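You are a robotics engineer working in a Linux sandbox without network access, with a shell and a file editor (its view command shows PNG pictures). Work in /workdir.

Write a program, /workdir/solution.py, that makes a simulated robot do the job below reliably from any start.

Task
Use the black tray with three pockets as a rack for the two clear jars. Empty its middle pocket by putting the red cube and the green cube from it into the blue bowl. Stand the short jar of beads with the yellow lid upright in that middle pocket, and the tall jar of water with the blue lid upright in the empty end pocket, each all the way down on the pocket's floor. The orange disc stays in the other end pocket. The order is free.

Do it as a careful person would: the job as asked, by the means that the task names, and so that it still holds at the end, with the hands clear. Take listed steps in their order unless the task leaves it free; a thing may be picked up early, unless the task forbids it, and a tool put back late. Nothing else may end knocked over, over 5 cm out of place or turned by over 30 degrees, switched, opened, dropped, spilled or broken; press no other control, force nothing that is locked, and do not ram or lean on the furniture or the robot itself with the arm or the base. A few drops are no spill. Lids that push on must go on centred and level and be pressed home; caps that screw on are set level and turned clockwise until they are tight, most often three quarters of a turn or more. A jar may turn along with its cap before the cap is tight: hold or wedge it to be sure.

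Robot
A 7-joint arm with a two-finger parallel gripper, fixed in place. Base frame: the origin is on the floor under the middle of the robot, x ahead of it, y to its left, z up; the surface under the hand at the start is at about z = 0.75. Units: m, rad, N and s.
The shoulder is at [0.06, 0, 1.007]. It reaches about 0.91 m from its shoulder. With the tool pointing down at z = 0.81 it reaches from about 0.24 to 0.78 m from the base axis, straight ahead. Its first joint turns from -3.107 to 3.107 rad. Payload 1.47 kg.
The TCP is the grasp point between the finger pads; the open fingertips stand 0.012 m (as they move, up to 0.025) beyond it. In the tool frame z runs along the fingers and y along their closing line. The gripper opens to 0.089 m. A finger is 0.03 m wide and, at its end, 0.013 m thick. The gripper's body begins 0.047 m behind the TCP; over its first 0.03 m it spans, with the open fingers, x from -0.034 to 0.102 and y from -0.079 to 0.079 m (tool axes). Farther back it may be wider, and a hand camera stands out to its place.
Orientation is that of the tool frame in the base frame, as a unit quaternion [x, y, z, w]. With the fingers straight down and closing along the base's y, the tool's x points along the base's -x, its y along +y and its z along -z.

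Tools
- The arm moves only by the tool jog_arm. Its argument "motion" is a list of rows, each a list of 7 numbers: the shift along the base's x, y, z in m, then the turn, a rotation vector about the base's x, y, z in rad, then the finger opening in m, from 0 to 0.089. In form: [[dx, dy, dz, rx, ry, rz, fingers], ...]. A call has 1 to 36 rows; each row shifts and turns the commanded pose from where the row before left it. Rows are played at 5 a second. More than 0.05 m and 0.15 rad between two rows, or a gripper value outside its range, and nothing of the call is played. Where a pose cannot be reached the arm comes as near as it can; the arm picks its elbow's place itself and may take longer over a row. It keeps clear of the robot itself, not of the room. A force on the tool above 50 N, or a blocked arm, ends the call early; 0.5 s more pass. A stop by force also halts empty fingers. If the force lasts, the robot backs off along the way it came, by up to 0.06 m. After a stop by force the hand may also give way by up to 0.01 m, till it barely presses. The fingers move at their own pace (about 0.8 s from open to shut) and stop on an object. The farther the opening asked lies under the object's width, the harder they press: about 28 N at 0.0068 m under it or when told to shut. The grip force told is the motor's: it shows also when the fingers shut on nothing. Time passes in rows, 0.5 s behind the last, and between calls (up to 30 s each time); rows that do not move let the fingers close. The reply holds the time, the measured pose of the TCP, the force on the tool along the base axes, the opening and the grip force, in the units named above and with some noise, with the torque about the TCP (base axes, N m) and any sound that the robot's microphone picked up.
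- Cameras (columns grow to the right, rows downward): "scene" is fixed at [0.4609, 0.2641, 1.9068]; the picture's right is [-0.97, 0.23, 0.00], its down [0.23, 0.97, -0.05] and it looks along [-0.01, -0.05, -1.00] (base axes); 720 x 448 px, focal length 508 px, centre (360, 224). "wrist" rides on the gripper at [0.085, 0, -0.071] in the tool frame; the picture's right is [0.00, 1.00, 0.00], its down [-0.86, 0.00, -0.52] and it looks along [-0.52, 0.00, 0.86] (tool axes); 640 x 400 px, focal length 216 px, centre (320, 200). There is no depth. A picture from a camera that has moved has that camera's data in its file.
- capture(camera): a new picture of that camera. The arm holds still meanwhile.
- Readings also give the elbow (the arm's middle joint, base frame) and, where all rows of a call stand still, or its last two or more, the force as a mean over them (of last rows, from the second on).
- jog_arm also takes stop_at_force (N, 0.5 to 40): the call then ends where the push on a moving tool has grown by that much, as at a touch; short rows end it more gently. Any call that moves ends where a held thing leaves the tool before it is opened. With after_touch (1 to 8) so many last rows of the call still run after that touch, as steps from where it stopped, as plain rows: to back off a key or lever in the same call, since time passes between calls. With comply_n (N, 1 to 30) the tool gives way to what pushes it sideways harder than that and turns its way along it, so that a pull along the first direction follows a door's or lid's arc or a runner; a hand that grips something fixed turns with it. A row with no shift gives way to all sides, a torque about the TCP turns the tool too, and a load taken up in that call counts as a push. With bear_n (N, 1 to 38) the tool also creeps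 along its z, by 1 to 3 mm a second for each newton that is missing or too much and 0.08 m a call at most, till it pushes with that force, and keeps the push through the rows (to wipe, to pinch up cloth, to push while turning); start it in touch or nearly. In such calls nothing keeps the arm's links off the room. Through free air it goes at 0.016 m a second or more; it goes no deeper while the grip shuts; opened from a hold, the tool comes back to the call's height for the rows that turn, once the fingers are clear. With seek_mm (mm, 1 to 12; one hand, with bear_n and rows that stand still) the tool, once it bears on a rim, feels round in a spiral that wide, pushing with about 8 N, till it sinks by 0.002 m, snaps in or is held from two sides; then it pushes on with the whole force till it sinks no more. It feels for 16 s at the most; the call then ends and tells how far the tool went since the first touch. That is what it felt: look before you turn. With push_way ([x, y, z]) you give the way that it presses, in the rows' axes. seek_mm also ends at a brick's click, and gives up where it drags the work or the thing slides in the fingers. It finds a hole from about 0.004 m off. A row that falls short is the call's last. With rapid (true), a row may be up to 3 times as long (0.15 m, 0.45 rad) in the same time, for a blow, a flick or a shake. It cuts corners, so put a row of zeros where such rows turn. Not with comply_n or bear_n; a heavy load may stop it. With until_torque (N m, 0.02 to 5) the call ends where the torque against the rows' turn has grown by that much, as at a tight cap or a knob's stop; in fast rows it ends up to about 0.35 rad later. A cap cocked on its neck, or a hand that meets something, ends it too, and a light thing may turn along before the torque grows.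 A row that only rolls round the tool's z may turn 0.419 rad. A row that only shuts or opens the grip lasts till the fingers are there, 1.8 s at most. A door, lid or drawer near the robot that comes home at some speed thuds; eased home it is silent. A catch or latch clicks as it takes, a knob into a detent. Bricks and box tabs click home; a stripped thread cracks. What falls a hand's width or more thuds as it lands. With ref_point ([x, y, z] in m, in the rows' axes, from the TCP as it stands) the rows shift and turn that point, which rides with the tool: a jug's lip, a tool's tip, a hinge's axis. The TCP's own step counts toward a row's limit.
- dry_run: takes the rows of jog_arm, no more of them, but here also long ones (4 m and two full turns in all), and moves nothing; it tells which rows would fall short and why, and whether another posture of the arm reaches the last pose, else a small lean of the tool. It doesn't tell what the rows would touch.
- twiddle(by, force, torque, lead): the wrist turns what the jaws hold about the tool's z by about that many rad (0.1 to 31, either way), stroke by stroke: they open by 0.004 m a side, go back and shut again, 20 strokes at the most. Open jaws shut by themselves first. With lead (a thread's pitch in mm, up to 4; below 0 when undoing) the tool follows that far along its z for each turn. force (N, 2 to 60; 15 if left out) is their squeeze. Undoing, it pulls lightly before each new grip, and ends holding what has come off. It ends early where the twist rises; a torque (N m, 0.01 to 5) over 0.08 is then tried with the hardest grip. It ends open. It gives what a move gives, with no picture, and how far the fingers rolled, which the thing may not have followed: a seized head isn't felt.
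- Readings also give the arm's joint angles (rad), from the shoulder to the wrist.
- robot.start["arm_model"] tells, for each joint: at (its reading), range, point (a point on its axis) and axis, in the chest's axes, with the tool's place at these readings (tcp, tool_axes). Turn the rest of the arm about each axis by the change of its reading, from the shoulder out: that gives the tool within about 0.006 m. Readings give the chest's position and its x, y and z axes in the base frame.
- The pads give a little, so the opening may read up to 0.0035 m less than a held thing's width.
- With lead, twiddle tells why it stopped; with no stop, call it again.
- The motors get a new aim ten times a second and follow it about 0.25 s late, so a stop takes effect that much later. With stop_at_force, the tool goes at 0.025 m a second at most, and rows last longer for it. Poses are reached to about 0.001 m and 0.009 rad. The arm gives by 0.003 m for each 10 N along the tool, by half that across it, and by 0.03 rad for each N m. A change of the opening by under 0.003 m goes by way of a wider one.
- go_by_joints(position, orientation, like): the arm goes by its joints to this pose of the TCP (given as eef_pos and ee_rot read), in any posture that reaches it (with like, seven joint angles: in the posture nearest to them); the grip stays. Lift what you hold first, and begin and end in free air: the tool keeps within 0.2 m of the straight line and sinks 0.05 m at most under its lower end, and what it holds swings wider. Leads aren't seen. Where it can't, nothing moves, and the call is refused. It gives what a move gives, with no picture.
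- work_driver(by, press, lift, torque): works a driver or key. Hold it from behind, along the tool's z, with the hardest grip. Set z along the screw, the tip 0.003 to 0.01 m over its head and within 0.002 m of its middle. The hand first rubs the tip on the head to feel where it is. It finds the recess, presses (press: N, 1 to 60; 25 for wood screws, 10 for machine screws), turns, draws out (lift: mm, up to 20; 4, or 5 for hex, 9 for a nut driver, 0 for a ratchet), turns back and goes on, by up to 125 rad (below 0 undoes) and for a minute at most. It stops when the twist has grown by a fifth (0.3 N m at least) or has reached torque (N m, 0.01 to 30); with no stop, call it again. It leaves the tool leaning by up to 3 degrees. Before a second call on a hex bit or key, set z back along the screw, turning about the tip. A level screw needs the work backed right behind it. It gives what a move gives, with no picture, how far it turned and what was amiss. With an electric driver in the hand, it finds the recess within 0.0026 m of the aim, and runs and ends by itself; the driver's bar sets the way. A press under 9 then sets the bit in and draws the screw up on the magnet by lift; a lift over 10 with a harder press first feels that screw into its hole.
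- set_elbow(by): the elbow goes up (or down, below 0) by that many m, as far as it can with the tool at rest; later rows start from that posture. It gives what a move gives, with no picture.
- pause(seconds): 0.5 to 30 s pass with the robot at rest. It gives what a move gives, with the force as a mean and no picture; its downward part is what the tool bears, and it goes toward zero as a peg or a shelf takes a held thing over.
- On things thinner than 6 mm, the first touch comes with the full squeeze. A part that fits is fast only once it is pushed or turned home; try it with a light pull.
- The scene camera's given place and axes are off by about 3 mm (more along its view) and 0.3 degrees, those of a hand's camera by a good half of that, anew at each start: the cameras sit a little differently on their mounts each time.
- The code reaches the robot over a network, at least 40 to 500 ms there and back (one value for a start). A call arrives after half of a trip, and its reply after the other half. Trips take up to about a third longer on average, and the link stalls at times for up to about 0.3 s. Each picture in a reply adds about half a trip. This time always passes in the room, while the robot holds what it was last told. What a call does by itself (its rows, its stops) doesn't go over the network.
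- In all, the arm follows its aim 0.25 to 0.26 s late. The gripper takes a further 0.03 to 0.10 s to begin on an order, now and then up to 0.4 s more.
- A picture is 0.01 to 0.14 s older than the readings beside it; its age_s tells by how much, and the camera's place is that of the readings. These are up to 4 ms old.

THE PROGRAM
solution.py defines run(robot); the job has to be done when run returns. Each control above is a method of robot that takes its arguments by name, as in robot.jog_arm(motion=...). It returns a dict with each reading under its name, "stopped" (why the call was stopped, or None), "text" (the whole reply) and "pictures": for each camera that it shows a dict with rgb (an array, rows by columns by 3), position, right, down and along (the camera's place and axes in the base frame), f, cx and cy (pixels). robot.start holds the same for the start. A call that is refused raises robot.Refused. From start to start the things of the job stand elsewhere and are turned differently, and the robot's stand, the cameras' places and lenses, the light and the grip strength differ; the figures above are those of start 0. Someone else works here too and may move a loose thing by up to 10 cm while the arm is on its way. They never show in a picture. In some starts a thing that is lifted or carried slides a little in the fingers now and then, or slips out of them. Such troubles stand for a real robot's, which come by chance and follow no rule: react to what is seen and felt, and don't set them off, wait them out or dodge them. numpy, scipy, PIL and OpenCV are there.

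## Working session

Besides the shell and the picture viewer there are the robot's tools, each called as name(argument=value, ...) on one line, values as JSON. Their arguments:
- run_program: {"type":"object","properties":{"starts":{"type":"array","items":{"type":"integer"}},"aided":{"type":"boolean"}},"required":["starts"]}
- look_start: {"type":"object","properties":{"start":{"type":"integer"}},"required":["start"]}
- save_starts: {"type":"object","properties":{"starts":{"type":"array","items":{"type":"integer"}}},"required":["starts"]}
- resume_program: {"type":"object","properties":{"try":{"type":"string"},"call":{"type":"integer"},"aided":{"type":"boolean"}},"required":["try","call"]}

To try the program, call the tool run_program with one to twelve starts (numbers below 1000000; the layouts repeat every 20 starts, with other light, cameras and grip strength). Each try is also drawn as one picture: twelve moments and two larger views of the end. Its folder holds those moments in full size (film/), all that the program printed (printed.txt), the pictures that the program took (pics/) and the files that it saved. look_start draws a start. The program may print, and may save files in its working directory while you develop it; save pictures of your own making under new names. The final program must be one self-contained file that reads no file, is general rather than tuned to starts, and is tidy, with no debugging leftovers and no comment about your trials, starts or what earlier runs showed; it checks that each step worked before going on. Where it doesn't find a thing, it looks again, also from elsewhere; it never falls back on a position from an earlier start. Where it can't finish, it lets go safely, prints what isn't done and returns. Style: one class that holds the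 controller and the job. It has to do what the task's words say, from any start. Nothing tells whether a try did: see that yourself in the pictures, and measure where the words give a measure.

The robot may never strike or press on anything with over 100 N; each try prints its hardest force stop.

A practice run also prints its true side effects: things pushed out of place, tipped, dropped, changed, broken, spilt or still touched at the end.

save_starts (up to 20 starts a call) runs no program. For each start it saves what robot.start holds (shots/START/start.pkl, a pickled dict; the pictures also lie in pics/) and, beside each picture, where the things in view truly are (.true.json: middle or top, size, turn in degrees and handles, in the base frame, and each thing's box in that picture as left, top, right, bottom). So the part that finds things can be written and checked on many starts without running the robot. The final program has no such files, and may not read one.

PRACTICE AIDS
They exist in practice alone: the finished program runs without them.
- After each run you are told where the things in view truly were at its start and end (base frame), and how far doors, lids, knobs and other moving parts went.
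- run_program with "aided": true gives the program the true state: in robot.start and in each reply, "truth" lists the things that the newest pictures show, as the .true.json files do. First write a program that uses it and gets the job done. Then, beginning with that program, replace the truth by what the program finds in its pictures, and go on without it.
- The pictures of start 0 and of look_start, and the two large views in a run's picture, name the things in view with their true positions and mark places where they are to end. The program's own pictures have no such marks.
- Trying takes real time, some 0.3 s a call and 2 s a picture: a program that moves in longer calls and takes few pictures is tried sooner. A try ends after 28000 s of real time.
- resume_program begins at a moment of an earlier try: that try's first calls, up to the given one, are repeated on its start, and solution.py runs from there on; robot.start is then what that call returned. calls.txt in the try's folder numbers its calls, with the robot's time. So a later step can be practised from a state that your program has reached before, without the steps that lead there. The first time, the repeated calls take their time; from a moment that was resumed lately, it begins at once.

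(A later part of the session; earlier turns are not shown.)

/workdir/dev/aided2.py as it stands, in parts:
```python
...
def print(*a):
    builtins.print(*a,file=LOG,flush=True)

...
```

run_program(starts=[81001,92343,13564,24685,35706,46827,57948,68069,79192,80315,91436,12554], aided=false)

```text
start 81001: the program ran to its end; ended at 187 s after 116 calls; force stops 0; side effects: none; picture: runs/026_start81001/film.png
truly, at the start (base frame, m): wooden cube middle [0.312, 0.383, 0.766], turned -45.0 degrees; sample bowl middle [0.472, 0.685, 0.773], turned 140.0 degrees; wooden cube middle [0.281, 0.352, 0.766], turned -45.0 degrees; bead jar middle [0.122, 0.443, 0.796], turned 105.0 degrees; sorting tray middle compartment top [0.297, 0.368, 0.753], turned -45.0 degrees; water jar middle [0.617, 0.096, 0.824], turned 117.0 degrees; sorting tray right compartment top [0.349, 0.315, 0.753], turned -45.0 degrees; water jar lid middle [0.617, 0.096, 0.894], turned 117.0 degrees; left latch lever middle [0.775, 0.103, 0.822], turned to -0.0 degrees (shut 0.0, open 110.0); left latch loop middle [0.775, 0.104, 0.809], turned to 0.0 degrees (shut 0.0, open 170.0); black sorting tray middle [0.297, 0.368, 0.766], turned -45.0 degrees
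truly, at the end (base frame, m): wooden cube middle [0.481, 0.698, 0.769], turned -32.0 degrees; sample bowl middle [0.472, 0.685, 0.773], turned 139.0 degrees; wooden cube middle [0.466, 0.676, 0.769], turned -35.0 degrees; bead jar middle [0.297, 0.368, 0.8], turned 67.0 degrees; water jar middle [0.348, 0.314, 0.828], turned 153.0 degrees; sponge middle [0.424, 0.538, 0.766]; trainer mains plug middle [0.534, 0.456, 0.795], turned -45.0 degrees; top right parts cabinet drawer middle [0.655, 0.956, 0.958], slid to 0.0 (shut 0.0, open 0.125); water jar lid middle [0.348, 0.314, 0.898], turned 153.0 degrees; bead jar lid middle [0.297, 0.368, 0.843], turned 67.0 degrees; spray bottle middle [0.29, 0.955, 0.885], turned -45.0 degrees; middle right parts cabinet drawer middle [0.655, 0.956, 0.871], slid to 0.0 (shut 0.0, open 0.125); cleaning cloth middle [0.189, 0.743, 0.763]
truly, parts that move: left latch lever turns from 0 (shut) to 110 (open) degrees: -0 at the start, -0 to -0 on the way, -0 at the end; left latch loop turns from 0 (shut) to 170 (open) degrees: 0 at the start, 0 to 0 on the way, 0 at the end; carrying handle turns from 0 (shut) to 90 (open) degrees: -0 at the start, -0 to -0 on the way, -0 at the end; ribbon cable turns from -70 (shut) to 70 (open) degrees: 0 at the start, 0 to 0 on the way, 0 at the end; top right parts cabinet drawer slides from 0 (shut) to 125 (open) mm: 0 at the start, 0 to 0 on the way, 0 at the end; middle right parts cabinet drawer slides from 0 (shut) to 125 (open) mm: 0 at the start, 0 to 0 on the way, 0 at the end; bottom right parts cabinet drawer slides from 0 (shut) to 125 (open) mm: 0 at the start, 0 to 0 on the way, 0 at the end; bottom middle parts cabinet drawer slides from 0 (shut) to 125 (open) mm: 0 at the start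, 0 to 0 on the way, 0 at the end
Done: both cubes are in the bowl and both jars stand in their pockets.

start 92343: the program ran to its end; ended at 232 s after 131 calls; force stops 0; side effects: none; picture: runs/026_start92343/film.png
truly, at the start (base frame, m): wooden cube middle [0.56, 0.206, 0.766], turned -45.0 degrees; sample bowl middle [0.71, 0.501, 0.773], turned 54.0 degrees; wooden cube middle [0.529, 0.175, 0.766], turned -45.0 degrees; bead jar middle [0.291, 0.408, 0.796], turned -117.0 degrees; sorting tray middle compartment top [0.544, 0.191, 0.753], turned -45.0 degrees; water jar middle [0.73, 0.104, 0.824], turned 109.0 degrees; sorting tray right compartment top [0.596, 0.138, 0.753], turned -45.0 degrees; water jar lid middle [0.73, 0.104, 0.894], turned 109.0 degrees
truly, at the end (base frame, m): wooden cube middle [0.727, 0.513, 0.773], turned -52.0 degrees; sample bowl middle [0.71, 0.501, 0.773], turned 54.0 degrees; wooden cube middle [0.703, 0.497, 0.769], turned -52.0 degrees; bead jar middle [0.544, 0.19, 0.8], turned -126.0 degrees; sorting tray middle compartment top [0.544, 0.191, 0.753], turned -45.0 degrees; water jar middle [0.597, 0.138, 0.828], turned 145.0 degrees; sponge middle [0.672, 0.361, 0.766]; trainer mains plug middle [0.782, 0.279, 0.795], turned -45.0 degrees; water jar lid middle [0.597, 0.138, 0.898], turned 145.0 degrees; bead jar lid middle [0.544, 0.19, 0.843], turned -126.0 degrees; spray bottle trigger middle [0.511, 0.804, 0.975], turned to -0.0 degrees (shut 0.0, open 20.0); cleaning cloth middle [0.437, 0.566, 0.763]; top right parts cabinet drawer middle [0.903, 0.779, 0.958], slid to 0.0 (shut 0.0, open 0.125); spray bottle middle [0.537, 0.778, 0.885], turned -45.0 degrees; disc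 piece middle [0.493, 0.243, 0.756], turned -45.0 degrees; black sorting tray middle [0.544, 0.191, 0.766], turned -45.0 degrees
truly, parts that move: left latch lever turns from 0 (shut) to 110 (open) degrees: -0 at the start, -0 to -0 on the way, -0 at the end; left latch loop turns from 0 (shut) to 170 (open) degrees: 0 at the start, 0 to 0 on the way, 0 at the end; spray bottle trigger turns from 0 (shut) to 20 (open) degrees: -0 at the start, -0 to -0 on the way, -0 at the end; top right parts cabinet drawer slides from 0 (shut) to 125 (open) mm: 0 at the start, 0 to 0 on the way, 0 at the end; middle right parts cabinet drawer slides from 0 (shut) to 125 (open) mm: 0 at the start, 0 to 0 on the way, 0 at the end; bottom right parts cabinet drawer slides from 0 (shut) to 125 (open) mm: 0 at the start, 0 to 0 on the way, 0 at the end
Trouble: the bead jar slipped out.
Done: both cubes are in the bowl and both jars stand in their pockets.

start 13564: the program ran to its end; ended at 184 s after 116 calls; force stops 0; side effects: none; picture: runs/026_start13564/film.png
truly, at the start (base frame, m): wooden cube middle [0.56, 0.277, 0.766], turned -45.0 degrees; sample bowl middle [0.594, 0.673, 0.773], turned -104.0 degrees; wooden cube middle [0.529, 0.246, 0.766], turned -45.0 degrees; bead jar middle [0.204, 0.552, 0.796], turned 34.0 degrees; sorting tray middle compartment top [0.544, 0.262, 0.753], turned -45.0 degrees; water jar middle [0.881, 0.006, 0.824], turned 75.0 degrees; sorting tray right compartment top [0.596, 0.209, 0.753], turned -45.0 degrees; bead jar lid middle [0.204, 0.552, 0.839], turned 34.0 degrees; disc piece middle [0.493, 0.314, 0.756], turned -45.0 degrees; black sorting tray middle [0.544, 0.262, 0.766], turned -45.0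 degrees
truly, at the end (base frame, m): wooden cube middle [0.607, 0.678, 0.769], turned -60.0 degrees; sample bowl middle [0.594, 0.673, 0.773], turned -104.0 degrees; wooden cube middle [0.583, 0.668, 0.769], turned -63.0 degrees; bead jar middle [0.543, 0.262, 0.8], turned 3.0 degrees; water jar middle [0.595, 0.209, 0.828], turned 119.0 degrees; spray bottle trigger middle [0.511, 0.875, 0.975], turned to -0.0 degrees (shut 0.0, open 20.0); cleaning cloth middle [0.437, 0.637, 0.763]; spray bottle middle [0.537, 0.849, 0.885], turned -45.0 degrees; sponge middle [0.672, 0.432, 0.766]; bead jar lid middle [0.543, 0.262, 0.843], turned 3.0 degrees; disc piece middle [0.493, 0.314, 0.756], turned -45.0 degrees; water jar lid middle [0.595, 0.209, 0.898], turned 119.0 degrees; trainer mains plug middle [0.782, 0.35, 0.795], turned -45.0 degrees
truly, parts that move: left latch lever turns from 0 (shut) to 110 (open) degrees: -0 at the start, -0 to -0 on the way, -0 at the end; carrying handle turns from 0 (shut) to 90 (open) degrees: -0 at the start, -0 to -0 on the way, -0 at the end; ribbon cable turns from -70 (shut) to 70 (open) degrees: 0 at the start, 0 to 0 on the way, 0 at the end; left latch loop turns from 0 (shut) to 170 (open) degrees: 0 at the start, 0 to 0 on the way, 0 at the end; spray bottle trigger turns from 0 (shut) to 20 (open) degrees: -0 at the start, -0 to -0 on the way, -0 at the end; middle middle parts cabinet drawer slides from 0 (shut) to 125 (open) mm: 0 at the start, 0 to 0 on the way, 0 at the end; middle right parts cabinet drawer slides from 0 (shut) to 125 (open) mm: 0 at the start, 0 to 0 on the way, 0 at the end; bottom middle parts cabinet drawer slides from 0 (shut) to 125 (open) mm: 0 at the start, 0 to 0 on the way, 0 at the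 end
Done: both cubes are in the bowl and both jars stand in their pockets.

start 24685: the program ran to its end; ended at 192 s after 116 calls; force stops 0; side effects: none; picture: runs/026_start24685/film.png
truly, at the start (base frame, m): wooden cube middle [0.489, 0.277, 0.766], turned -45.0 degrees; sample bowl middle [0.522, 0.605, 0.773], turned -151.0 degrees; wooden cube middle [0.458, 0.246, 0.766], turned -45.0 degrees; bead jar middle [0.24, 0.366, 0.796], turned 175.0 degrees; sorting tray middle compartment top [0.474, 0.262, 0.753], turned -45.0 degrees; water jar middle [0.676, -0.083, 0.824], turned -97.0 degrees; sorting tray right compartment top [0.525, 0.209, 0.753], turned -45.0 degrees; bead jar lid middle [0.24, 0.366, 0.839], turned 175.0 degrees; disc piece middle [0.422, 0.314, 0.756], turned -45.0 degrees; black sorting tray middle [0.474, 0.262, 0.766], turned -45.0 degrees; cleaning cloth middle [0.366, 0.637, 0.763]; sponge middle [0.601, 0.432, 0.766]
truly, at the end (base frame, m): wooden cube middle [0.532, 0.616, 0.769], turned -25.0 degrees; sample bowl middle [0.522, 0.605, 0.773], turned -151.0 degrees; wooden cube middle [0.508, 0.591, 0.773], turned 46.0 degrees; bead jar middle [0.471, 0.261, 0.8], turned 155.0 degrees; sorting tray middle compartment top [0.474, 0.262, 0.753], turned -45.0 degrees; water jar middle [0.524, 0.208, 0.828], turned -44.0 degrees; spray bottle trigger middle [0.44, 0.875, 0.975], turned to -0.0 degrees (shut 0.0, open 20.0); cleaning cloth middle [0.366, 0.637, 0.763]; spray bottle middle [0.466, 0.849, 0.885], turned -45.0 degrees; sponge middle [0.601, 0.432, 0.766]; bead jar lid middle [0.471, 0.261, 0.843], turned 155.0 degrees; water jar lid middle [0.524, 0.208, 0.898], turned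 -44.0 degrees; trainer mains plug middle [0.711, 0.35, 0.795], turned -45.0 degrees; disc piece middle [0.422, 0.314, 0.756], turned -45.0 degrees
truly, parts that move: left latch lever turns from 0 (shut) to 110 (open) degrees: -0 at the start, -0 to -0 on the way, -0 at the end; left latch loop turns from 0 (shut) to 170 (open) degrees: 0 at the start, 0 to 0 on the way, 0 at the end; middle left parts cabinet drawer slides from 0 (shut) to 125 (open) mm: 0 at the start, 0 to 0 on the way, 0 at the end; bottom left parts cabinet drawer slides from 0 (shut) to 125 (open) mm: 0 at the start, 0 to 0 on the way, 0 at the end; spray bottle trigger turns from 0 (shut) to 20 (open) degrees: -0 at the start, -0 to -0 on the way, -0 at the end
Done: both cubes are in the bowl and both jars stand in their pockets.

start 35706: the program ran to its end; ended at 177 s after 115 calls; force stops 0; side effects: none; picture: runs/026_start35706/film.png
truly, at the start (base frame, m): wooden cube middle [0.525, 0.171, 0.766], turned -45.0 degrees; sample bowl middle [0.713, 0.45, 0.773], turned 37.0 degrees; wooden cube middle [0.493, 0.14, 0.766], turned -45.0 degrees; bead jar middle [0.352, 0.161, 0.796], turned -95.0 degrees; sorting tray middle compartment top [0.509, 0.156, 0.753], turned -45.0 degrees; water jar middle [0.749, -0.21, 0.824], turned -17.0 degrees; sorting tray right compartment top [0.561, 0.103, 0.753], turned -45.0 degrees; bead jar lid middle [0.352, 0.161, 0.839], turned -95.0 degrees; disc piece middle [0.457, 0.208, 0.756], turned -45.0 degrees; black sorting tray middle [0.509, 0.156, 0.766], turned -45.0 degrees; cleaning cloth middle [0.402, 0.531, 0.763]; sponge middle [0.636, 0.326, 0.766]
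truly, at the end (base frame, m): wooden cube middle [0.725, 0.457, 0.769], turned -53.0 degrees; sample bowl middle [0.713, 0.45, 0.773], turned 37.0 degrees; wooden cube middle [0.701, 0.442, 0.769], turned -48.0 degrees; bead jar middle [0.509, 0.157, 0.8], turned -79.0 degrees; sorting tray middle compartment top [0.509, 0.156, 0.753], turned -45.0 degrees; water jar middle [0.561, 0.103, 0.828], turned 45.0 degrees; sorting tray right compartment top [0.561, 0.103, 0.753], turned -45.0 degrees; sponge middle [0.636, 0.326, 0.766]; trainer mains plug middle [0.747, 0.244, 0.795], turned -45.0 degrees; top right parts cabinet drawer middle [0.867, 0.744, 0.958], slid to 0.0 (shut 0.0, open 0.125); water jar lid middle [0.561, 0.103, 0.898], turned 45.0 degrees; bead jar lid middle [0.509, 0.157, 0.843], turned -79.0 degrees; middle right parts cabinet drawer middle [0.867, 0.744, 0.871], slid to 0.0 (shut 0.0, open 0.125); spray bottle middle [0.502, 0.743, 0.885], turned -45.0 degrees; top middle parts cabinet drawer middle [0.78, 0.83, 0.958], slid to 0.0 (shut 0.0, open 0.125); cleaning cloth middle [0.402, 0.531, 0.763]
truly, parts that move: left latch lever turns from 0 (shut) to 110 (open) degrees: -0 at the start, -0 to -0 on the way, -0 at the end; left latch loop turns from 0 (shut) to 170 (open) degrees: 0 at the start, 0 to 0 on the way, 0 at the end; top right parts cabinet drawer slides from 0 (shut) to 125 (open) mm: 0 at the start, 0 to 0 on the way, 0 at the end; middle right parts cabinet drawer slides from 0 (shut) to 125 (open) mm: 0 at the start, 0 to 0 on the way, 0 at the end; plant leaves turns from -30 (shut) to 30 (open) degrees: -1 at the start, -1 to -1 on the way, -1 at the end; bottom right parts cabinet drawer slides from 0 (shut) to 125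 (open) mm: 0 at the start, 0 to 0 on the way, 0 at the end; spray bottle trigger turns from 0 (shut) to 20 (open) degrees: -0 at the start, -0 to -0 on the way, -0 at the end; top middle parts cabinet drawer slides from 0 (shut) to 125 (open) mm: 0 at the start, 0 to 0 on the way, 0 at the end
Done: both cubes are in the bowl and both jars stand in their pockets.

start 46827: the program ran to its end; ended at 174 s after 115 calls; force stops 0; side effects: none; picture: runs/026_start46827/film.png
truly, at the start (base frame, m): wooden cube middle [0.489, 0.207, 0.766], turned -45.0 degrees; sample bowl middle [0.554, 0.552, 0.773], turned 133.0 degrees; wooden cube middle [0.458, 0.176, 0.766], turned -45.0 degrees; bead jar middle [0.176, 0.393, 0.796], turned -40.0 degrees; sorting tray middle compartment top [0.474, 0.191, 0.753], turned -45.0 degrees; water jar middle [0.757, -0.132, 0.824], turned 126.0 degrees; sorting tray right compartment top [0.526, 0.139, 0.753], turned -45.0 degrees; disc piece middle [0.422, 0.244, 0.756], turned -45.0 degrees; black sorting tray middle [0.474, 0.191, 0.766], turned -45.0 degrees; sponge middle [0.601, 0.361, 0.766]; bead jar lid middle [0.176, 0.393, 0.839], turned -40.0 degrees; trainer mains plug middle [0.711, 0.279, 0.795], turned -45.0 degrees; cleaning cloth middle [0.366, 0.566, 0.763]
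truly, at the end (base frame, m): wooden cube middle [0.564, 0.558, 0.769], turned -48.0 degrees; sample bowl middle [0.554, 0.552, 0.773], turned 133.0 degrees; wooden cube middle [0.545, 0.541, 0.769], turned -47.0 degrees; bead jar middle [0.474, 0.191, 0.8], turned -68.0 degrees; sorting tray middle compartment top [0.474, 0.191, 0.753], turned -45.0 degrees; water jar middle [0.526, 0.137, 0.828], turned -179.0 degrees; sorting tray right compartment top [0.526, 0.139, 0.753], turned -45.0 degrees; spray bottle trigger middle [0.44, 0.804, 0.975], turned to -0.0 degrees (shut 0.0, open 20.0); spray bottle middle [0.466, 0.778, 0.885], turned -45.0 degrees; sponge middle [0.601, 0.361, 0.766]; cleaning cloth middle [0.366, 0.566, 0.763]; bead jar lid middle [0.474, 0.191, 0.843], turned -68.0 degrees; trainer mains plug middle [0.711, 0.279, 0.795], turned -45.0 degrees; water jar lid middle [0.526, 0.137, 0.898], turned -179.0 degrees; disc piece middle [0.422, 0.244, 0.756], turned -45.0 degrees; middle right parts cabinet drawer middle [0.832, 0.779, 0.871], slid to 0.0 (shut 0.0, open 0.125)
truly, parts that move: left latch lever turns from 0 (shut) to 110 (open) degrees: -0 at the start, -0 to -0 on the way, -0 at the end; left latch loop turns from 0 (shut) to 170 (open) degrees: 0 at the start, 0 to 0 on the way, 0 at the end; carrying handle turns from 0 (shut) to 90 (open) degrees: -0 at the start, -0 to -0 on the way, -0 at the end; middle right parts cabinet drawer slides from 0 (shut) to 125 (open) mm: 0 at the start, 0 to 0 on the way, 0 at the end; bottom right parts cabinet drawer slides from 0 (shut) to 125 (open) mm: 0 at the start, 0 to 0 on the way, 0 at the end; spray bottle trigger turns from 0 (shut) to 20 (open) degrees: -0 at the start, -0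 to -0 on the way, -0 at the end
Done: both cubes are in the bowl and both jars stand in their pockets.

start 57948: the program ran to its end; ended at 178 s after 119 calls; force stops 0; side effects: none; picture: runs/026_start57948/film.png
truly, at the start (base frame, m): wooden cube middle [0.595, 0.242, 0.766], turned -45.0 degrees; sample bowl middle [0.543, 0.544, 0.775], turned -2.0 degrees; wooden cube middle [0.564, 0.211, 0.766], turned -45.0 degrees; bead jar middle [0.324, 0.365, 0.796], turned -22.0 degrees; sorting tray middle compartment top [0.58, 0.227, 0.753], turned -45.0 degrees; water jar middle [0.873, 0.096, 0.824], turned 33.0 degrees; sorting tray right compartment top [0.632, 0.174, 0.753], turned -45.0 degrees
truly, at the end (base frame, m): wooden cube middle [0.554, 0.556, 0.773], turned -37.0 degrees; sample bowl middle [0.54, 0.548, 0.775], turned -4.0 degrees; wooden cube middle [0.535, 0.539, 0.777], turned -39.0 degrees; bead jar middle [0.579, 0.227, 0.8], turned -30.0 degrees; water jar middle [0.633, 0.175, 0.828], turned 70.0 degrees; sorting tray right compartment top [0.632, 0.174, 0.753], turned -45.0 degrees; cleaning cloth middle [0.472, 0.604, 0.763]; spray bottle trigger middle [0.547, 0.839, 0.975], turned to -0.0 degrees (shut 0.0, open 20.0); spray bottle middle [0.572, 0.813, 0.885], turned -45.0 degrees; bead jar lid middle [0.579, 0.227, 0.843], turned -30.0 degrees; sponge middle [0.707, 0.396, 0.766]; disc piece middle [0.528, 0.279, 0.756], turned -45.0 degrees; water jar lid middle [0.633, 0.175, 0.898], turned 70.0 degrees; black sorting tray middle [0.58, 0.227, 0.766], turned -45.0 degrees
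truly, parts that move: left latch lever turns from 0 (shut) to 110 (open) degrees: -0 at the start, -0 to -0 on the way, -0 at the end; left latch loop turns from 0 (shut) to 170 (open) degrees: 0 at the start, 0 to 0 on the way, 0 at the end; ribbon cable turns from -70 (shut) to 70 (open) degrees: 0 at the start, 0 to 0 on the way, 0 at the end; spray bottle trigger turns from 0 (shut) to 20 (open) degrees: -0 at the start, -0 to -0 on the way, -0 at the end
Done: both cubes are in the bowl and both jars stand in their pockets.

start 68069: the program ran to its end; ended at 167 s after 120 calls; force stops 0; side effects: none; picture: runs/026_start68069/film.png
truly, at the start (base frame, m): wooden cube middle [0.525, 0.171, 0.766], turned -45.0 degrees; sample bowl middle [0.452, 0.41, 0.773], turned 68.0 degrees; wooden cube middle [0.493, 0.14, 0.766], turned -45.0 degrees; bead jar middle [0.539, 0.27, 0.796], turned 21.0 degrees; sorting tray middle compartment top [0.509, 0.156, 0.753], turned -45.0 degrees; water jar middle [0.746, 0.082, 0.824], turned 102.0 degrees; sorting tray right compartment top [0.561, 0.103, 0.753], turned -45.0 degrees; water jar lid middle [0.746, 0.082, 0.894], turned 102.0 degrees; black sorting tray middle [0.509, 0.156, 0.766], turned -45.0 degrees; disc piece middle [0.457, 0.208, 0.756], turned -45.0 degrees; bead jar lid middle [0.539, 0.27, 0.839], turned 21.0 degrees
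truly, at the end (base frame, m): wooden cube middle [0.459, 0.417, 0.77], turned -45.0 degrees; sample bowl middle [0.451, 0.41, 0.773], turned 66.0 degrees; wooden cube middle [0.439, 0.4, 0.769], turned -44.0 degrees; bead jar middle [0.508, 0.155, 0.8], turned 37.0 degrees; water jar middle [0.562, 0.105, 0.828], turned 140.0 degrees; sorting tray right compartment top [0.561, 0.103, 0.753], turned -45.0 degrees; bead jar lid middle [0.508, 0.155, 0.843], turned 37.0 degrees; cleaning cloth middle [0.402, 0.531, 0.763]; water jar lid middle [0.562, 0.105, 0.898], turned 140.0 degrees; disc piece middle [0.457, 0.208, 0.756], turned -45.0 degrees; sponge middle [0.636, 0.326, 0.766]; black sorting tray middle [0.509, 0.156, 0.766], turned -45.0 degrees; spray bottle trigger middle [0.476, 0.769, 0.975], turned to -0.0 degrees (shut 0.0, open 20.0); spray bottle middle [0.502, 0.743, 0.885], turned -45.0 degrees; trainer mains plug middle [0.747, 0.244, 0.795], turned -45.0 degrees
truly, parts that move: left latch lever turns from 0 (shut) to 110 (open) degrees: -0 at the start, -0 to -0 on the way, -0 at the end; left latch loop turns from 0 (shut) to 170 (open) degrees: 0 at the start, 0 to 0 on the way, 0 at the end; spray bottle trigger turns from 0 (shut) to 20 (open) degrees: -0 at the start, -0 to -0 on the way, -0 at the end
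Done: both cubes are in the bowl and both jars stand in their pockets.

start 79192: the program ran to its end; ended at 257 s after 127 calls; force stops 0; side effects: none; picture: runs/026_start79192/film.png
truly, at the start (base frame, m): wooden cube middle [0.392, 0.15, 0.766], turned -90.0 degrees; sample bowl middle [0.77, 0.239, 0.773], turned -81.0 degrees; wooden cube middle [0.348, 0.15, 0.766], turned -90.0 degrees; bead jar middle [0.257, 0.468, 0.796], turned -118.0 degrees; sorting tray middle compartment top [0.37, 0.15, 0.753], turned -90.0 degrees; water jar middle [0.429, -0.023, 0.824], turned 154.0 degrees; sorting tray right compartment top [0.37, 0.076, 0.753], turned -90.0 degrees; water jar lid middle [0.429, -0.023, 0.894], turned 154.0 degrees; black sorting tray middle [0.37, 0.15, 0.766], turned -90.0 degrees; disc piece middle [0.371, 0.224, 0.756], turned -90.0 degrees; sponge middle [0.58, 0.18, 0.766]; trainer mains plug middle [0.6, 0.044, 0.795], turned -90.0 degrees; bead jar lid middle [0.257, 0.468, 0.839], turned -118.0 degrees; cleaning cloth middle [0.56, 0.491, 0.763]
truly, at the end (base frame, m): wooden cube middle [0.784, 0.241, 0.769], turned -68.0 degrees; sample bowl middle [0.77, 0.239, 0.773], turned -81.0 degrees; wooden cube middle [0.757, 0.241, 0.771], turned -165.0 degrees; bead jar middle [0.366, 0.151, 0.8], turned 174.0 degrees; water jar middle [0.369, 0.078, 0.828], turned 158.0 degrees; top right parts cabinet drawer middle [1.039, 0.312, 0.958], slid to 0.0 (shut 0.0, open 0.125); sponge middle [0.58, 0.18, 0.766]; trainer mains plug middle [0.6, 0.044, 0.795], turned -90.0 degrees; middle right parts cabinet drawer middle [1.039, 0.312, 0.871], slid to 0.0 (shut 0.0, open 0.125); top middle parts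 cabinet drawer middle [1.039, 0.435, 0.958], slid to 0.0 (shut 0.0, open 0.125); spray bottle trigger middle [0.78, 0.606, 0.975], turned to -0.0 degrees (shut 0.0, open 20.0); spray bottle middle [0.78, 0.57, 0.885], turned -90.0 degrees; plant leaves middle [0.955, -0.043, 0.844], turned to -1.0 degrees (shut -30.0, open 30.0); middle middle parts cabinet drawer middle [1.039, 0.435, 0.871], slid to 0.0 (shut 0.0, open 0.125); bottom right parts cabinet drawer middle [1.039, 0.312, 0.784], slid to 0.0 (shut 0.0, open 0.125); bead jar lid middle [0.366, 0.151, 0.843], turned 174.0 degrees
truly, parts that move: left latch lever turns from 0 (shut) to 110 (open) degrees: -0 at the start, -0 to -0 on the way, -0 at the end; left latch loop turns from 0 (shut) to 170 (open) degrees: 0 at the start, 0 to 0 on the way, 0 at the end; top right parts cabinet drawer slides from 0 (shut) to 125 (open) mm: 0 at the start, 0 to 0 on the way, 0 at the end; middle right parts cabinet drawer slides from 0 (shut) to 125 (open) mm: 0 at the start, 0 to 0 on the way, 0 at the end; top middle parts cabinet drawer slides from 0 (shut) to 125 (open) mm: 0 at the start, 0 to 0 on the way, 0 at the end; plant leaves turns from -30 (shut) to 30 (open) degrees: -1 at the start, -1 to -1 on the way, -1 at the end; bottom right parts cabinet drawer slides from 0 (shut) to 125 (open) mm: 0 at the start, 0 to 0 on the way, 0 at the end; spray bottle trigger turns from 0 (shut) to 20 (open) degrees: -0 at the start, -0 to -0 on the way, -0 at the end
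Trouble: the fingers did not shut on the green cube.
Done: both cubes are in the bowl and both jars stand in their pockets.

start 80315: the program ran to its end; ended at 240 s after 140 calls; force stops 0; side effects: none; picture: runs/026_start80315/film.png
truly, at the start (base frame, m): wooden cube middle [0.525, 0.171, 0.766], turned -45.0 degrees; sample bowl middle [0.665, 0.482, 0.773], turned -34.0 degrees; wooden cube middle [0.493, 0.14, 0.766], turned -45.0 degrees; bead jar middle [0.366, 0.145, 0.796], turned 72.0 degrees; sorting tray middle compartment top [0.509, 0.156, 0.753], turned -45.0 degrees; water jar middle [0.542, -0.061, 0.824], turned 44.0 degrees; sorting tray right compartment top [0.561, 0.103, 0.753], turned -45.0 degrees; water jar lid middle [0.542, -0.061, 0.894], turned 44.0 degrees; bead jar lid middle [0.366, 0.145, 0.839], turned 72.0 degrees; black sorting tray middle [0.509, 0.156, 0.766], turned -45.0 degrees; disc piece middle [0.457, 0.208, 0.756], turned -45.0 degrees
truly, at the end (base frame, m): wooden cube middle [0.677, 0.491, 0.769], turned -47.0 degrees; sample bowl middle [0.665, 0.482, 0.773], turned -34.0 degrees; wooden cube middle [0.656, 0.473, 0.769], turned 45.0 degrees; bead jar middle [0.509, 0.155, 0.8], turned 91.0 degrees; sorting tray middle compartment top [0.509, 0.156, 0.753], turned -45.0 degrees; water jar middle [0.56, 0.102, 0.828], turned 96.0 degrees; sorting tray right compartment top [0.561, 0.103, 0.753], turned -45.0 degrees; sponge middle [0.636, 0.326, 0.766]; trainer mains plug middle [0.747, 0.244, 0.795], turned -45.0 degrees; top right parts cabinet drawer middle [0.867, 0.744, 0.958], slid to 0.0 (shut 0.0, open 0.125); spray bottle middle [0.502, 0.743, 0.885], turned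 -45.0 degrees; cleaning cloth middle [0.402, 0.531, 0.763]; bead jar lid middle [0.509, 0.155, 0.843], turned 91.0 degrees; water jar lid middle [0.56, 0.102, 0.898], turned 96.0 degrees; top middle parts cabinet drawer middle [0.78, 0.83, 0.958], slid to 0.0 (shut 0.0, open 0.125); middle right parts cabinet drawer middle [0.867, 0.744, 0.871], slid to 0.0 (shut 0.0, open 0.125)
truly, parts that move: top right parts cabinet drawer slides from 0 (shut) to 125 (open) mm: 0 at the start, 0 to 0 on the way, 0 at the end; middle right parts cabinet drawer slides from 0 (shut) to 125 (open) mm: 0 at the start, 0 to 0 on the way, 0 at the end; top middle parts cabinet drawer slides from 0 (shut) to 125 (open) mm: 0 at the start, 0 to 0 on the way, 0 at the end; bottom right parts cabinet drawer slides from 0 (shut) to 125 (open) mm: 0 at the start, 0 to 0 on the way, 0 at the end; middle middle parts cabinet drawer slides from 0 (shut) to 125 (open) mm: 0 at the start, 0 to 0 on the way, 0 at the end; bottom middle parts cabinet drawer slides from 0 (shut) to 125 (open) mm: 0 at the start, 0 to 0 on the way, 0 at the end
Trouble: the fingers did not shut on the green cube.
Done: both cubes are in the bowl and both jars stand in their pockets.

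start 91436: the program ran to its end; ended at 189 s after 117 calls; force stops 0; side effects: none; picture: runs/026_start91436/film.png
truly, at the start (base frame, m): wooden cube middle [0.525, 0.242, 0.766], turned -45.0 degrees; sample bowl middle [0.556, 0.635, 0.773], turned -24.0 degrees; wooden cube middle [0.493, 0.211, 0.766], turned -45.0 degrees; bead jar middle [0.175, 0.426, 0.796], turned -151.0 degrees; sorting tray middle compartment top [0.509, 0.226, 0.753], turned -45.0 degrees; water jar middle [0.738, 0.03, 0.824], turned -130.0 degrees; sorting tray right compartment top [0.561, 0.174, 0.753], turned -45.0 degrees; water jar lid middle [0.738, 0.03, 0.894], turned -130.0 degrees
truly, at the end (base frame, m): wooden cube middle [0.559, 0.648, 0.769], turned -39.0 degrees; sample bowl middle [0.556, 0.635, 0.773], turned -24.0 degrees; wooden cube middle [0.548, 0.624, 0.769], turned -34.0 degrees; bead jar middle [0.51, 0.227, 0.8], turned 179.0 degrees; water jar middle [0.558, 0.173, 0.828], turned -88.0 degrees; sorting tray right compartment top [0.561, 0.174, 0.753], turned -45.0 degrees; spray bottle trigger middle [0.476, 0.839, 0.975], turned to -0.0 degrees (shut 0.0, open 20.0); spray bottle middle [0.502, 0.813, 0.885], turned -45.0 degrees; cleaning cloth middle [0.402, 0.602, 0.763]; sponge middle [0.636, 0.396, 0.766]; top middle parts cabinet drawer middle [0.781, 0.901, 0.958], slid to 0.0 (shut 0.0, open 0.125); top right parts cabinet drawer middle [0.867, 0.814, 0.958], slid to 0.0 (shut 0.0, open 0.125); top left parts cabinet drawer middle [0.694, 0.988, 0.958], slid to 0.0 (shut 0.0, open 0.125); middle middle parts cabinet drawer middle [0.781, 0.901, 0.871], slid to 0.0 (shut 0.0, open 0.125); middle right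 parts cabinet drawer middle [0.867, 0.814, 0.871], slid to 0.0 (shut 0.0, open 0.125); bead jar lid middle [0.51, 0.227, 0.843], turned 179.0 degrees
truly, parts that move: left latch lever turns from 0 (shut) to 110 (open) degrees: -0 at the start, -0 to -0 on the way, -0 at the end; left latch loop turns from 0 (shut) to 170 (open) degrees: 0 at the start, 0 to 0 on the way, 0 at the end; spray bottle trigger turns from 0 (shut) to 20 (open) degrees: -0 at the start, -0 to -0 on the way, -0 at the end; top middle parts cabinet drawer slides from 0 (shut) to 125 (open) mm: 0 at the start, 0 to 0 on the way, 0 at the end; top right parts cabinet drawer slides from 0 (shut) to 125 (open) mm: 0 at the start, 0 to 0 on the way, 0 at the end; middle middle parts cabinet drawer slides from 0 (shut) to 125 (open) mm: 0 at the start, 0 to 0 on the way, 0 at the end; bottom middle parts cabinet drawer slides from 0 (shut) to 125 (open) mm: 0 at the start, 0 to 0 on the way, 0 at the end; middle right parts cabinet drawer slides from 0 (shut) to 125 (open) mm: 0 at the start, 0 to 0 on the way, 0 at the end
Done: both cubes are in the bowl and both jars stand in their pockets.

start 12554: the program ran to its end; ended at 190 s after 115 calls; force stops 0; side effects: none; picture: runs/026_start12554/film.png
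truly, at the start (base frame, m): wooden cube middle [0.489, 0.207, 0.766], turned -45.0 degrees; sample bowl middle [0.492, 0.485, 0.773], turned 64.0 degrees; wooden cube middle [0.458, 0.176, 0.766], turned -45.0 degrees; bead jar middle [0.26, 0.318, 0.796], turned 89.0 degrees; sorting tray middle compartment top [0.474, 0.191, 0.753], turned -45.0 degrees; water jar middle [0.536, -0.025, 0.824], turned 91.0 degrees; sorting tray right compartment top [0.526, 0.139, 0.753], turned -45.0 degrees; bead jar lid middle [0.26, 0.318, 0.839], turned 89.0 degrees; water jar lid middle [0.536, -0.025, 0.894], turned 91.0 degrees; disc piece middle [0.422, 0.244, 0.756], turned -45.0 degrees; black sorting tray middle [0.474, 0.191, 0.766], turned -45.0 degrees; sponge middle [0.601, 0.361, 0.766]; trainer mains plug middle [0.711, 0.279, 0.795], turned -45.0 degrees
truly, at the end (base frame, m): wooden cube middle [0.501, 0.498, 0.769], turned -42.0 degrees; sample bowl middle [0.492, 0.485, 0.773], turned 64.0 degrees; wooden cube middle [0.485, 0.473, 0.769], turned -42.0 degrees; bead jar middle [0.473, 0.192, 0.8], turned 76.0 degrees; water jar middle [0.526, 0.143, 0.828], turned 139.0 degrees; cleaning cloth middle [0.366, 0.566, 0.763]; bead jar lid middle [0.473, 0.192, 0.843], turned 76.0 degrees; sponge middle [0.601, 0.361, 0.766]; water jar lid middle [0.526, 0.143, 0.898], turned 139.0 degrees; disc piece middle [0.422, 0.244, 0.756], turned -45.0 degrees; spray bottle middle [0.466, 0.778, 0.885], turned -45.0 degrees; black sorting tray middle [0.474, 0.191, 0.766], turned -45.0 degrees; trainer mains plug middle [0.711, 0.279, 0.795], turned -45.0 degrees
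truly, parts that move: left latch lever turns from 0 (shut) to 110 (open) degrees: -0 at the start, -0 to -0 on the way, -0 at the end
Done: both cubes are in the bowl and both jars stand in their pockets.
```

```bash
cd /workdir; python3 - <<'E'
import cv2,glob,numpy as np
rows=[]
for run in ('026_start92343','026_start79192','026_start80315'):
    calls=[l.split() for l in open(f'runs/{run}/calls.txt') if l[0].isdigit()]
    k=[i for i,c in enumerate(calls) if c[-1]=='go_by_joints'][0]
    n=sum(c[-1]=='capture' for c in calls[:k])
    pics=[p for p in sorted(glob.glob(f'runs/{run}/pics/*.png')) if '/000_' not in p]
    print(run,calls[k],n,len(pics))
    row=[]
    for p in (pics[n-2 if '92343' not in run else n-3],pics[n-1],pics[n],pics[n+1]):
        im=cv2.resize(cv2.imread(p),(448,280),interpolation=cv2.INTER_AREA); cv2.putText(im,p[9:],(5,15),0,0.5,(0,0,255),1); row.append(im)
    rows.append(np.hstack(row))
cv2.imwrite('dev/s.png',np.vstack(rows))
E
```

```text
026_start92343 ['75', '143.9', 's', 'go_by_joints'] 22 36
026_start79192 ['54', '122.2', 's', 'go_by_joints'] 16 34
026_start80315 ['54', '103.0', 's', 'go_by_joints'] 16 37
```

View /workdir/dev/s.png

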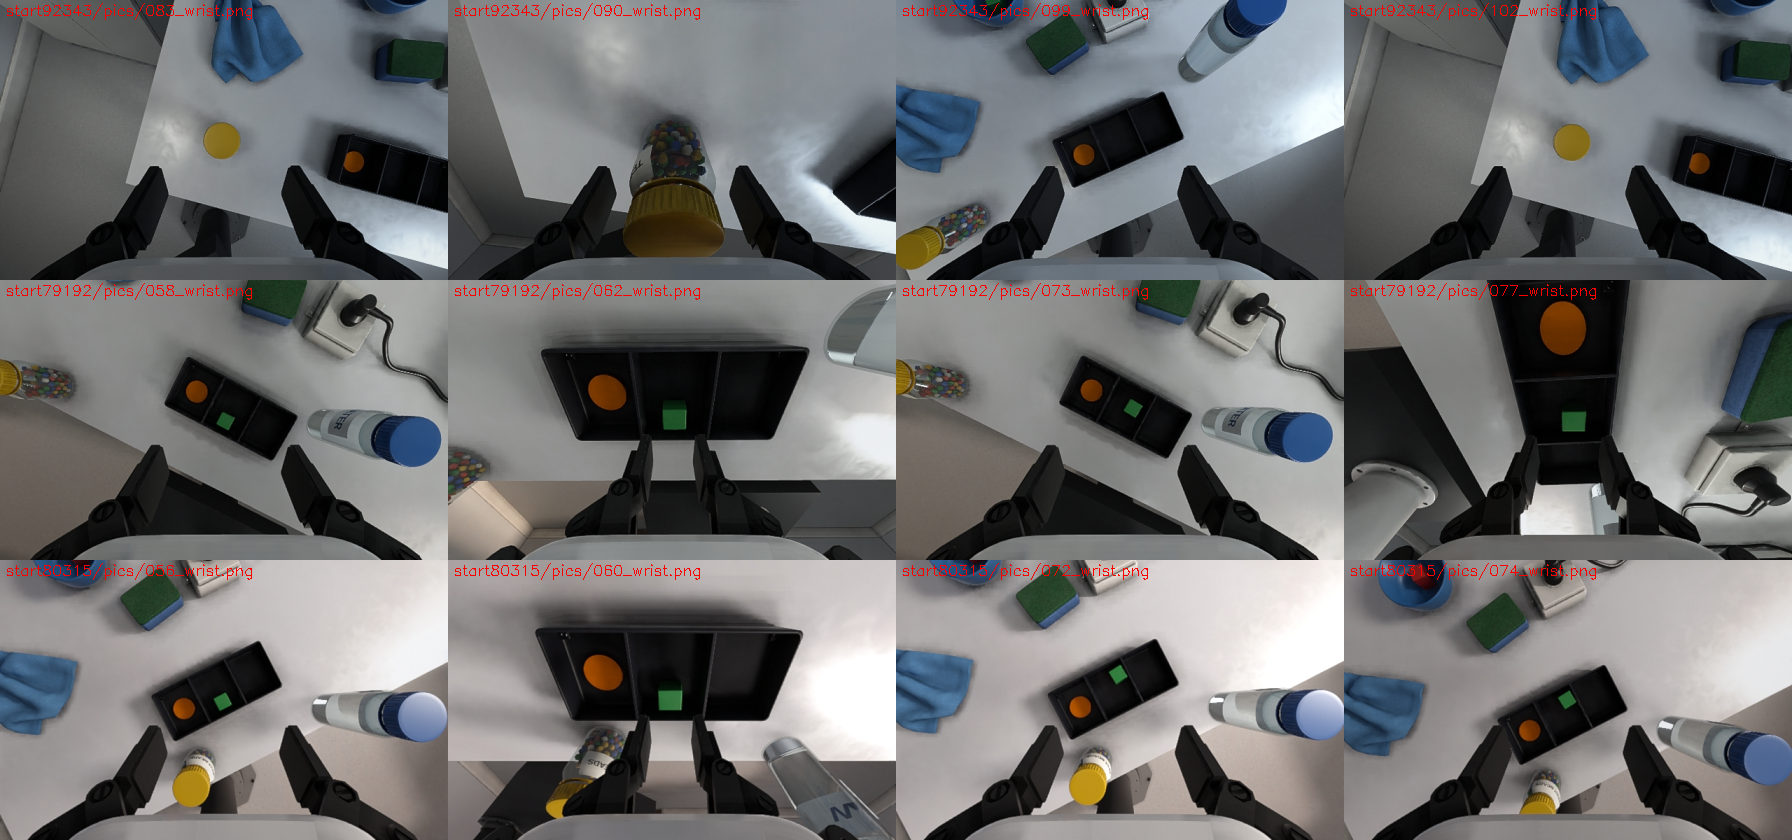

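```bash
cd /workdir && for r in runs/024_start200 runs/025_start212 runs/026_start12554; do cmp solution.py $r/solution.py && echo "same as $r"; done; grep -nE "open\(|pickle|truth|imwrite|sleep|^class |^def |#" solution.py; cat runs/02[456]_*/printed.txt | sort | uniq -c
```

```text
same as runs/024_start200
same as runs/025_start212
same as runs/026_start12554
42:# How far outside its true outline a thing's edge shows in a picture, in pixels.
45:# The torque of the hanging water jar about its grip, in N m for each rad that it is out of plumb.
62:class JarRacker:
81:    # Geometry
214:    # Planning
363:    # Moving
479:    # Seeing
845:    # The job
1056:def run(robot):
     36 Done: both cubes are in the bowl and both jars stand in their pockets.
      1 Trouble: the bead jar slipped out.
      3 Trouble: the fingers did not shut on the green cube.
      1 Trouble: the water jar slipped out.
```

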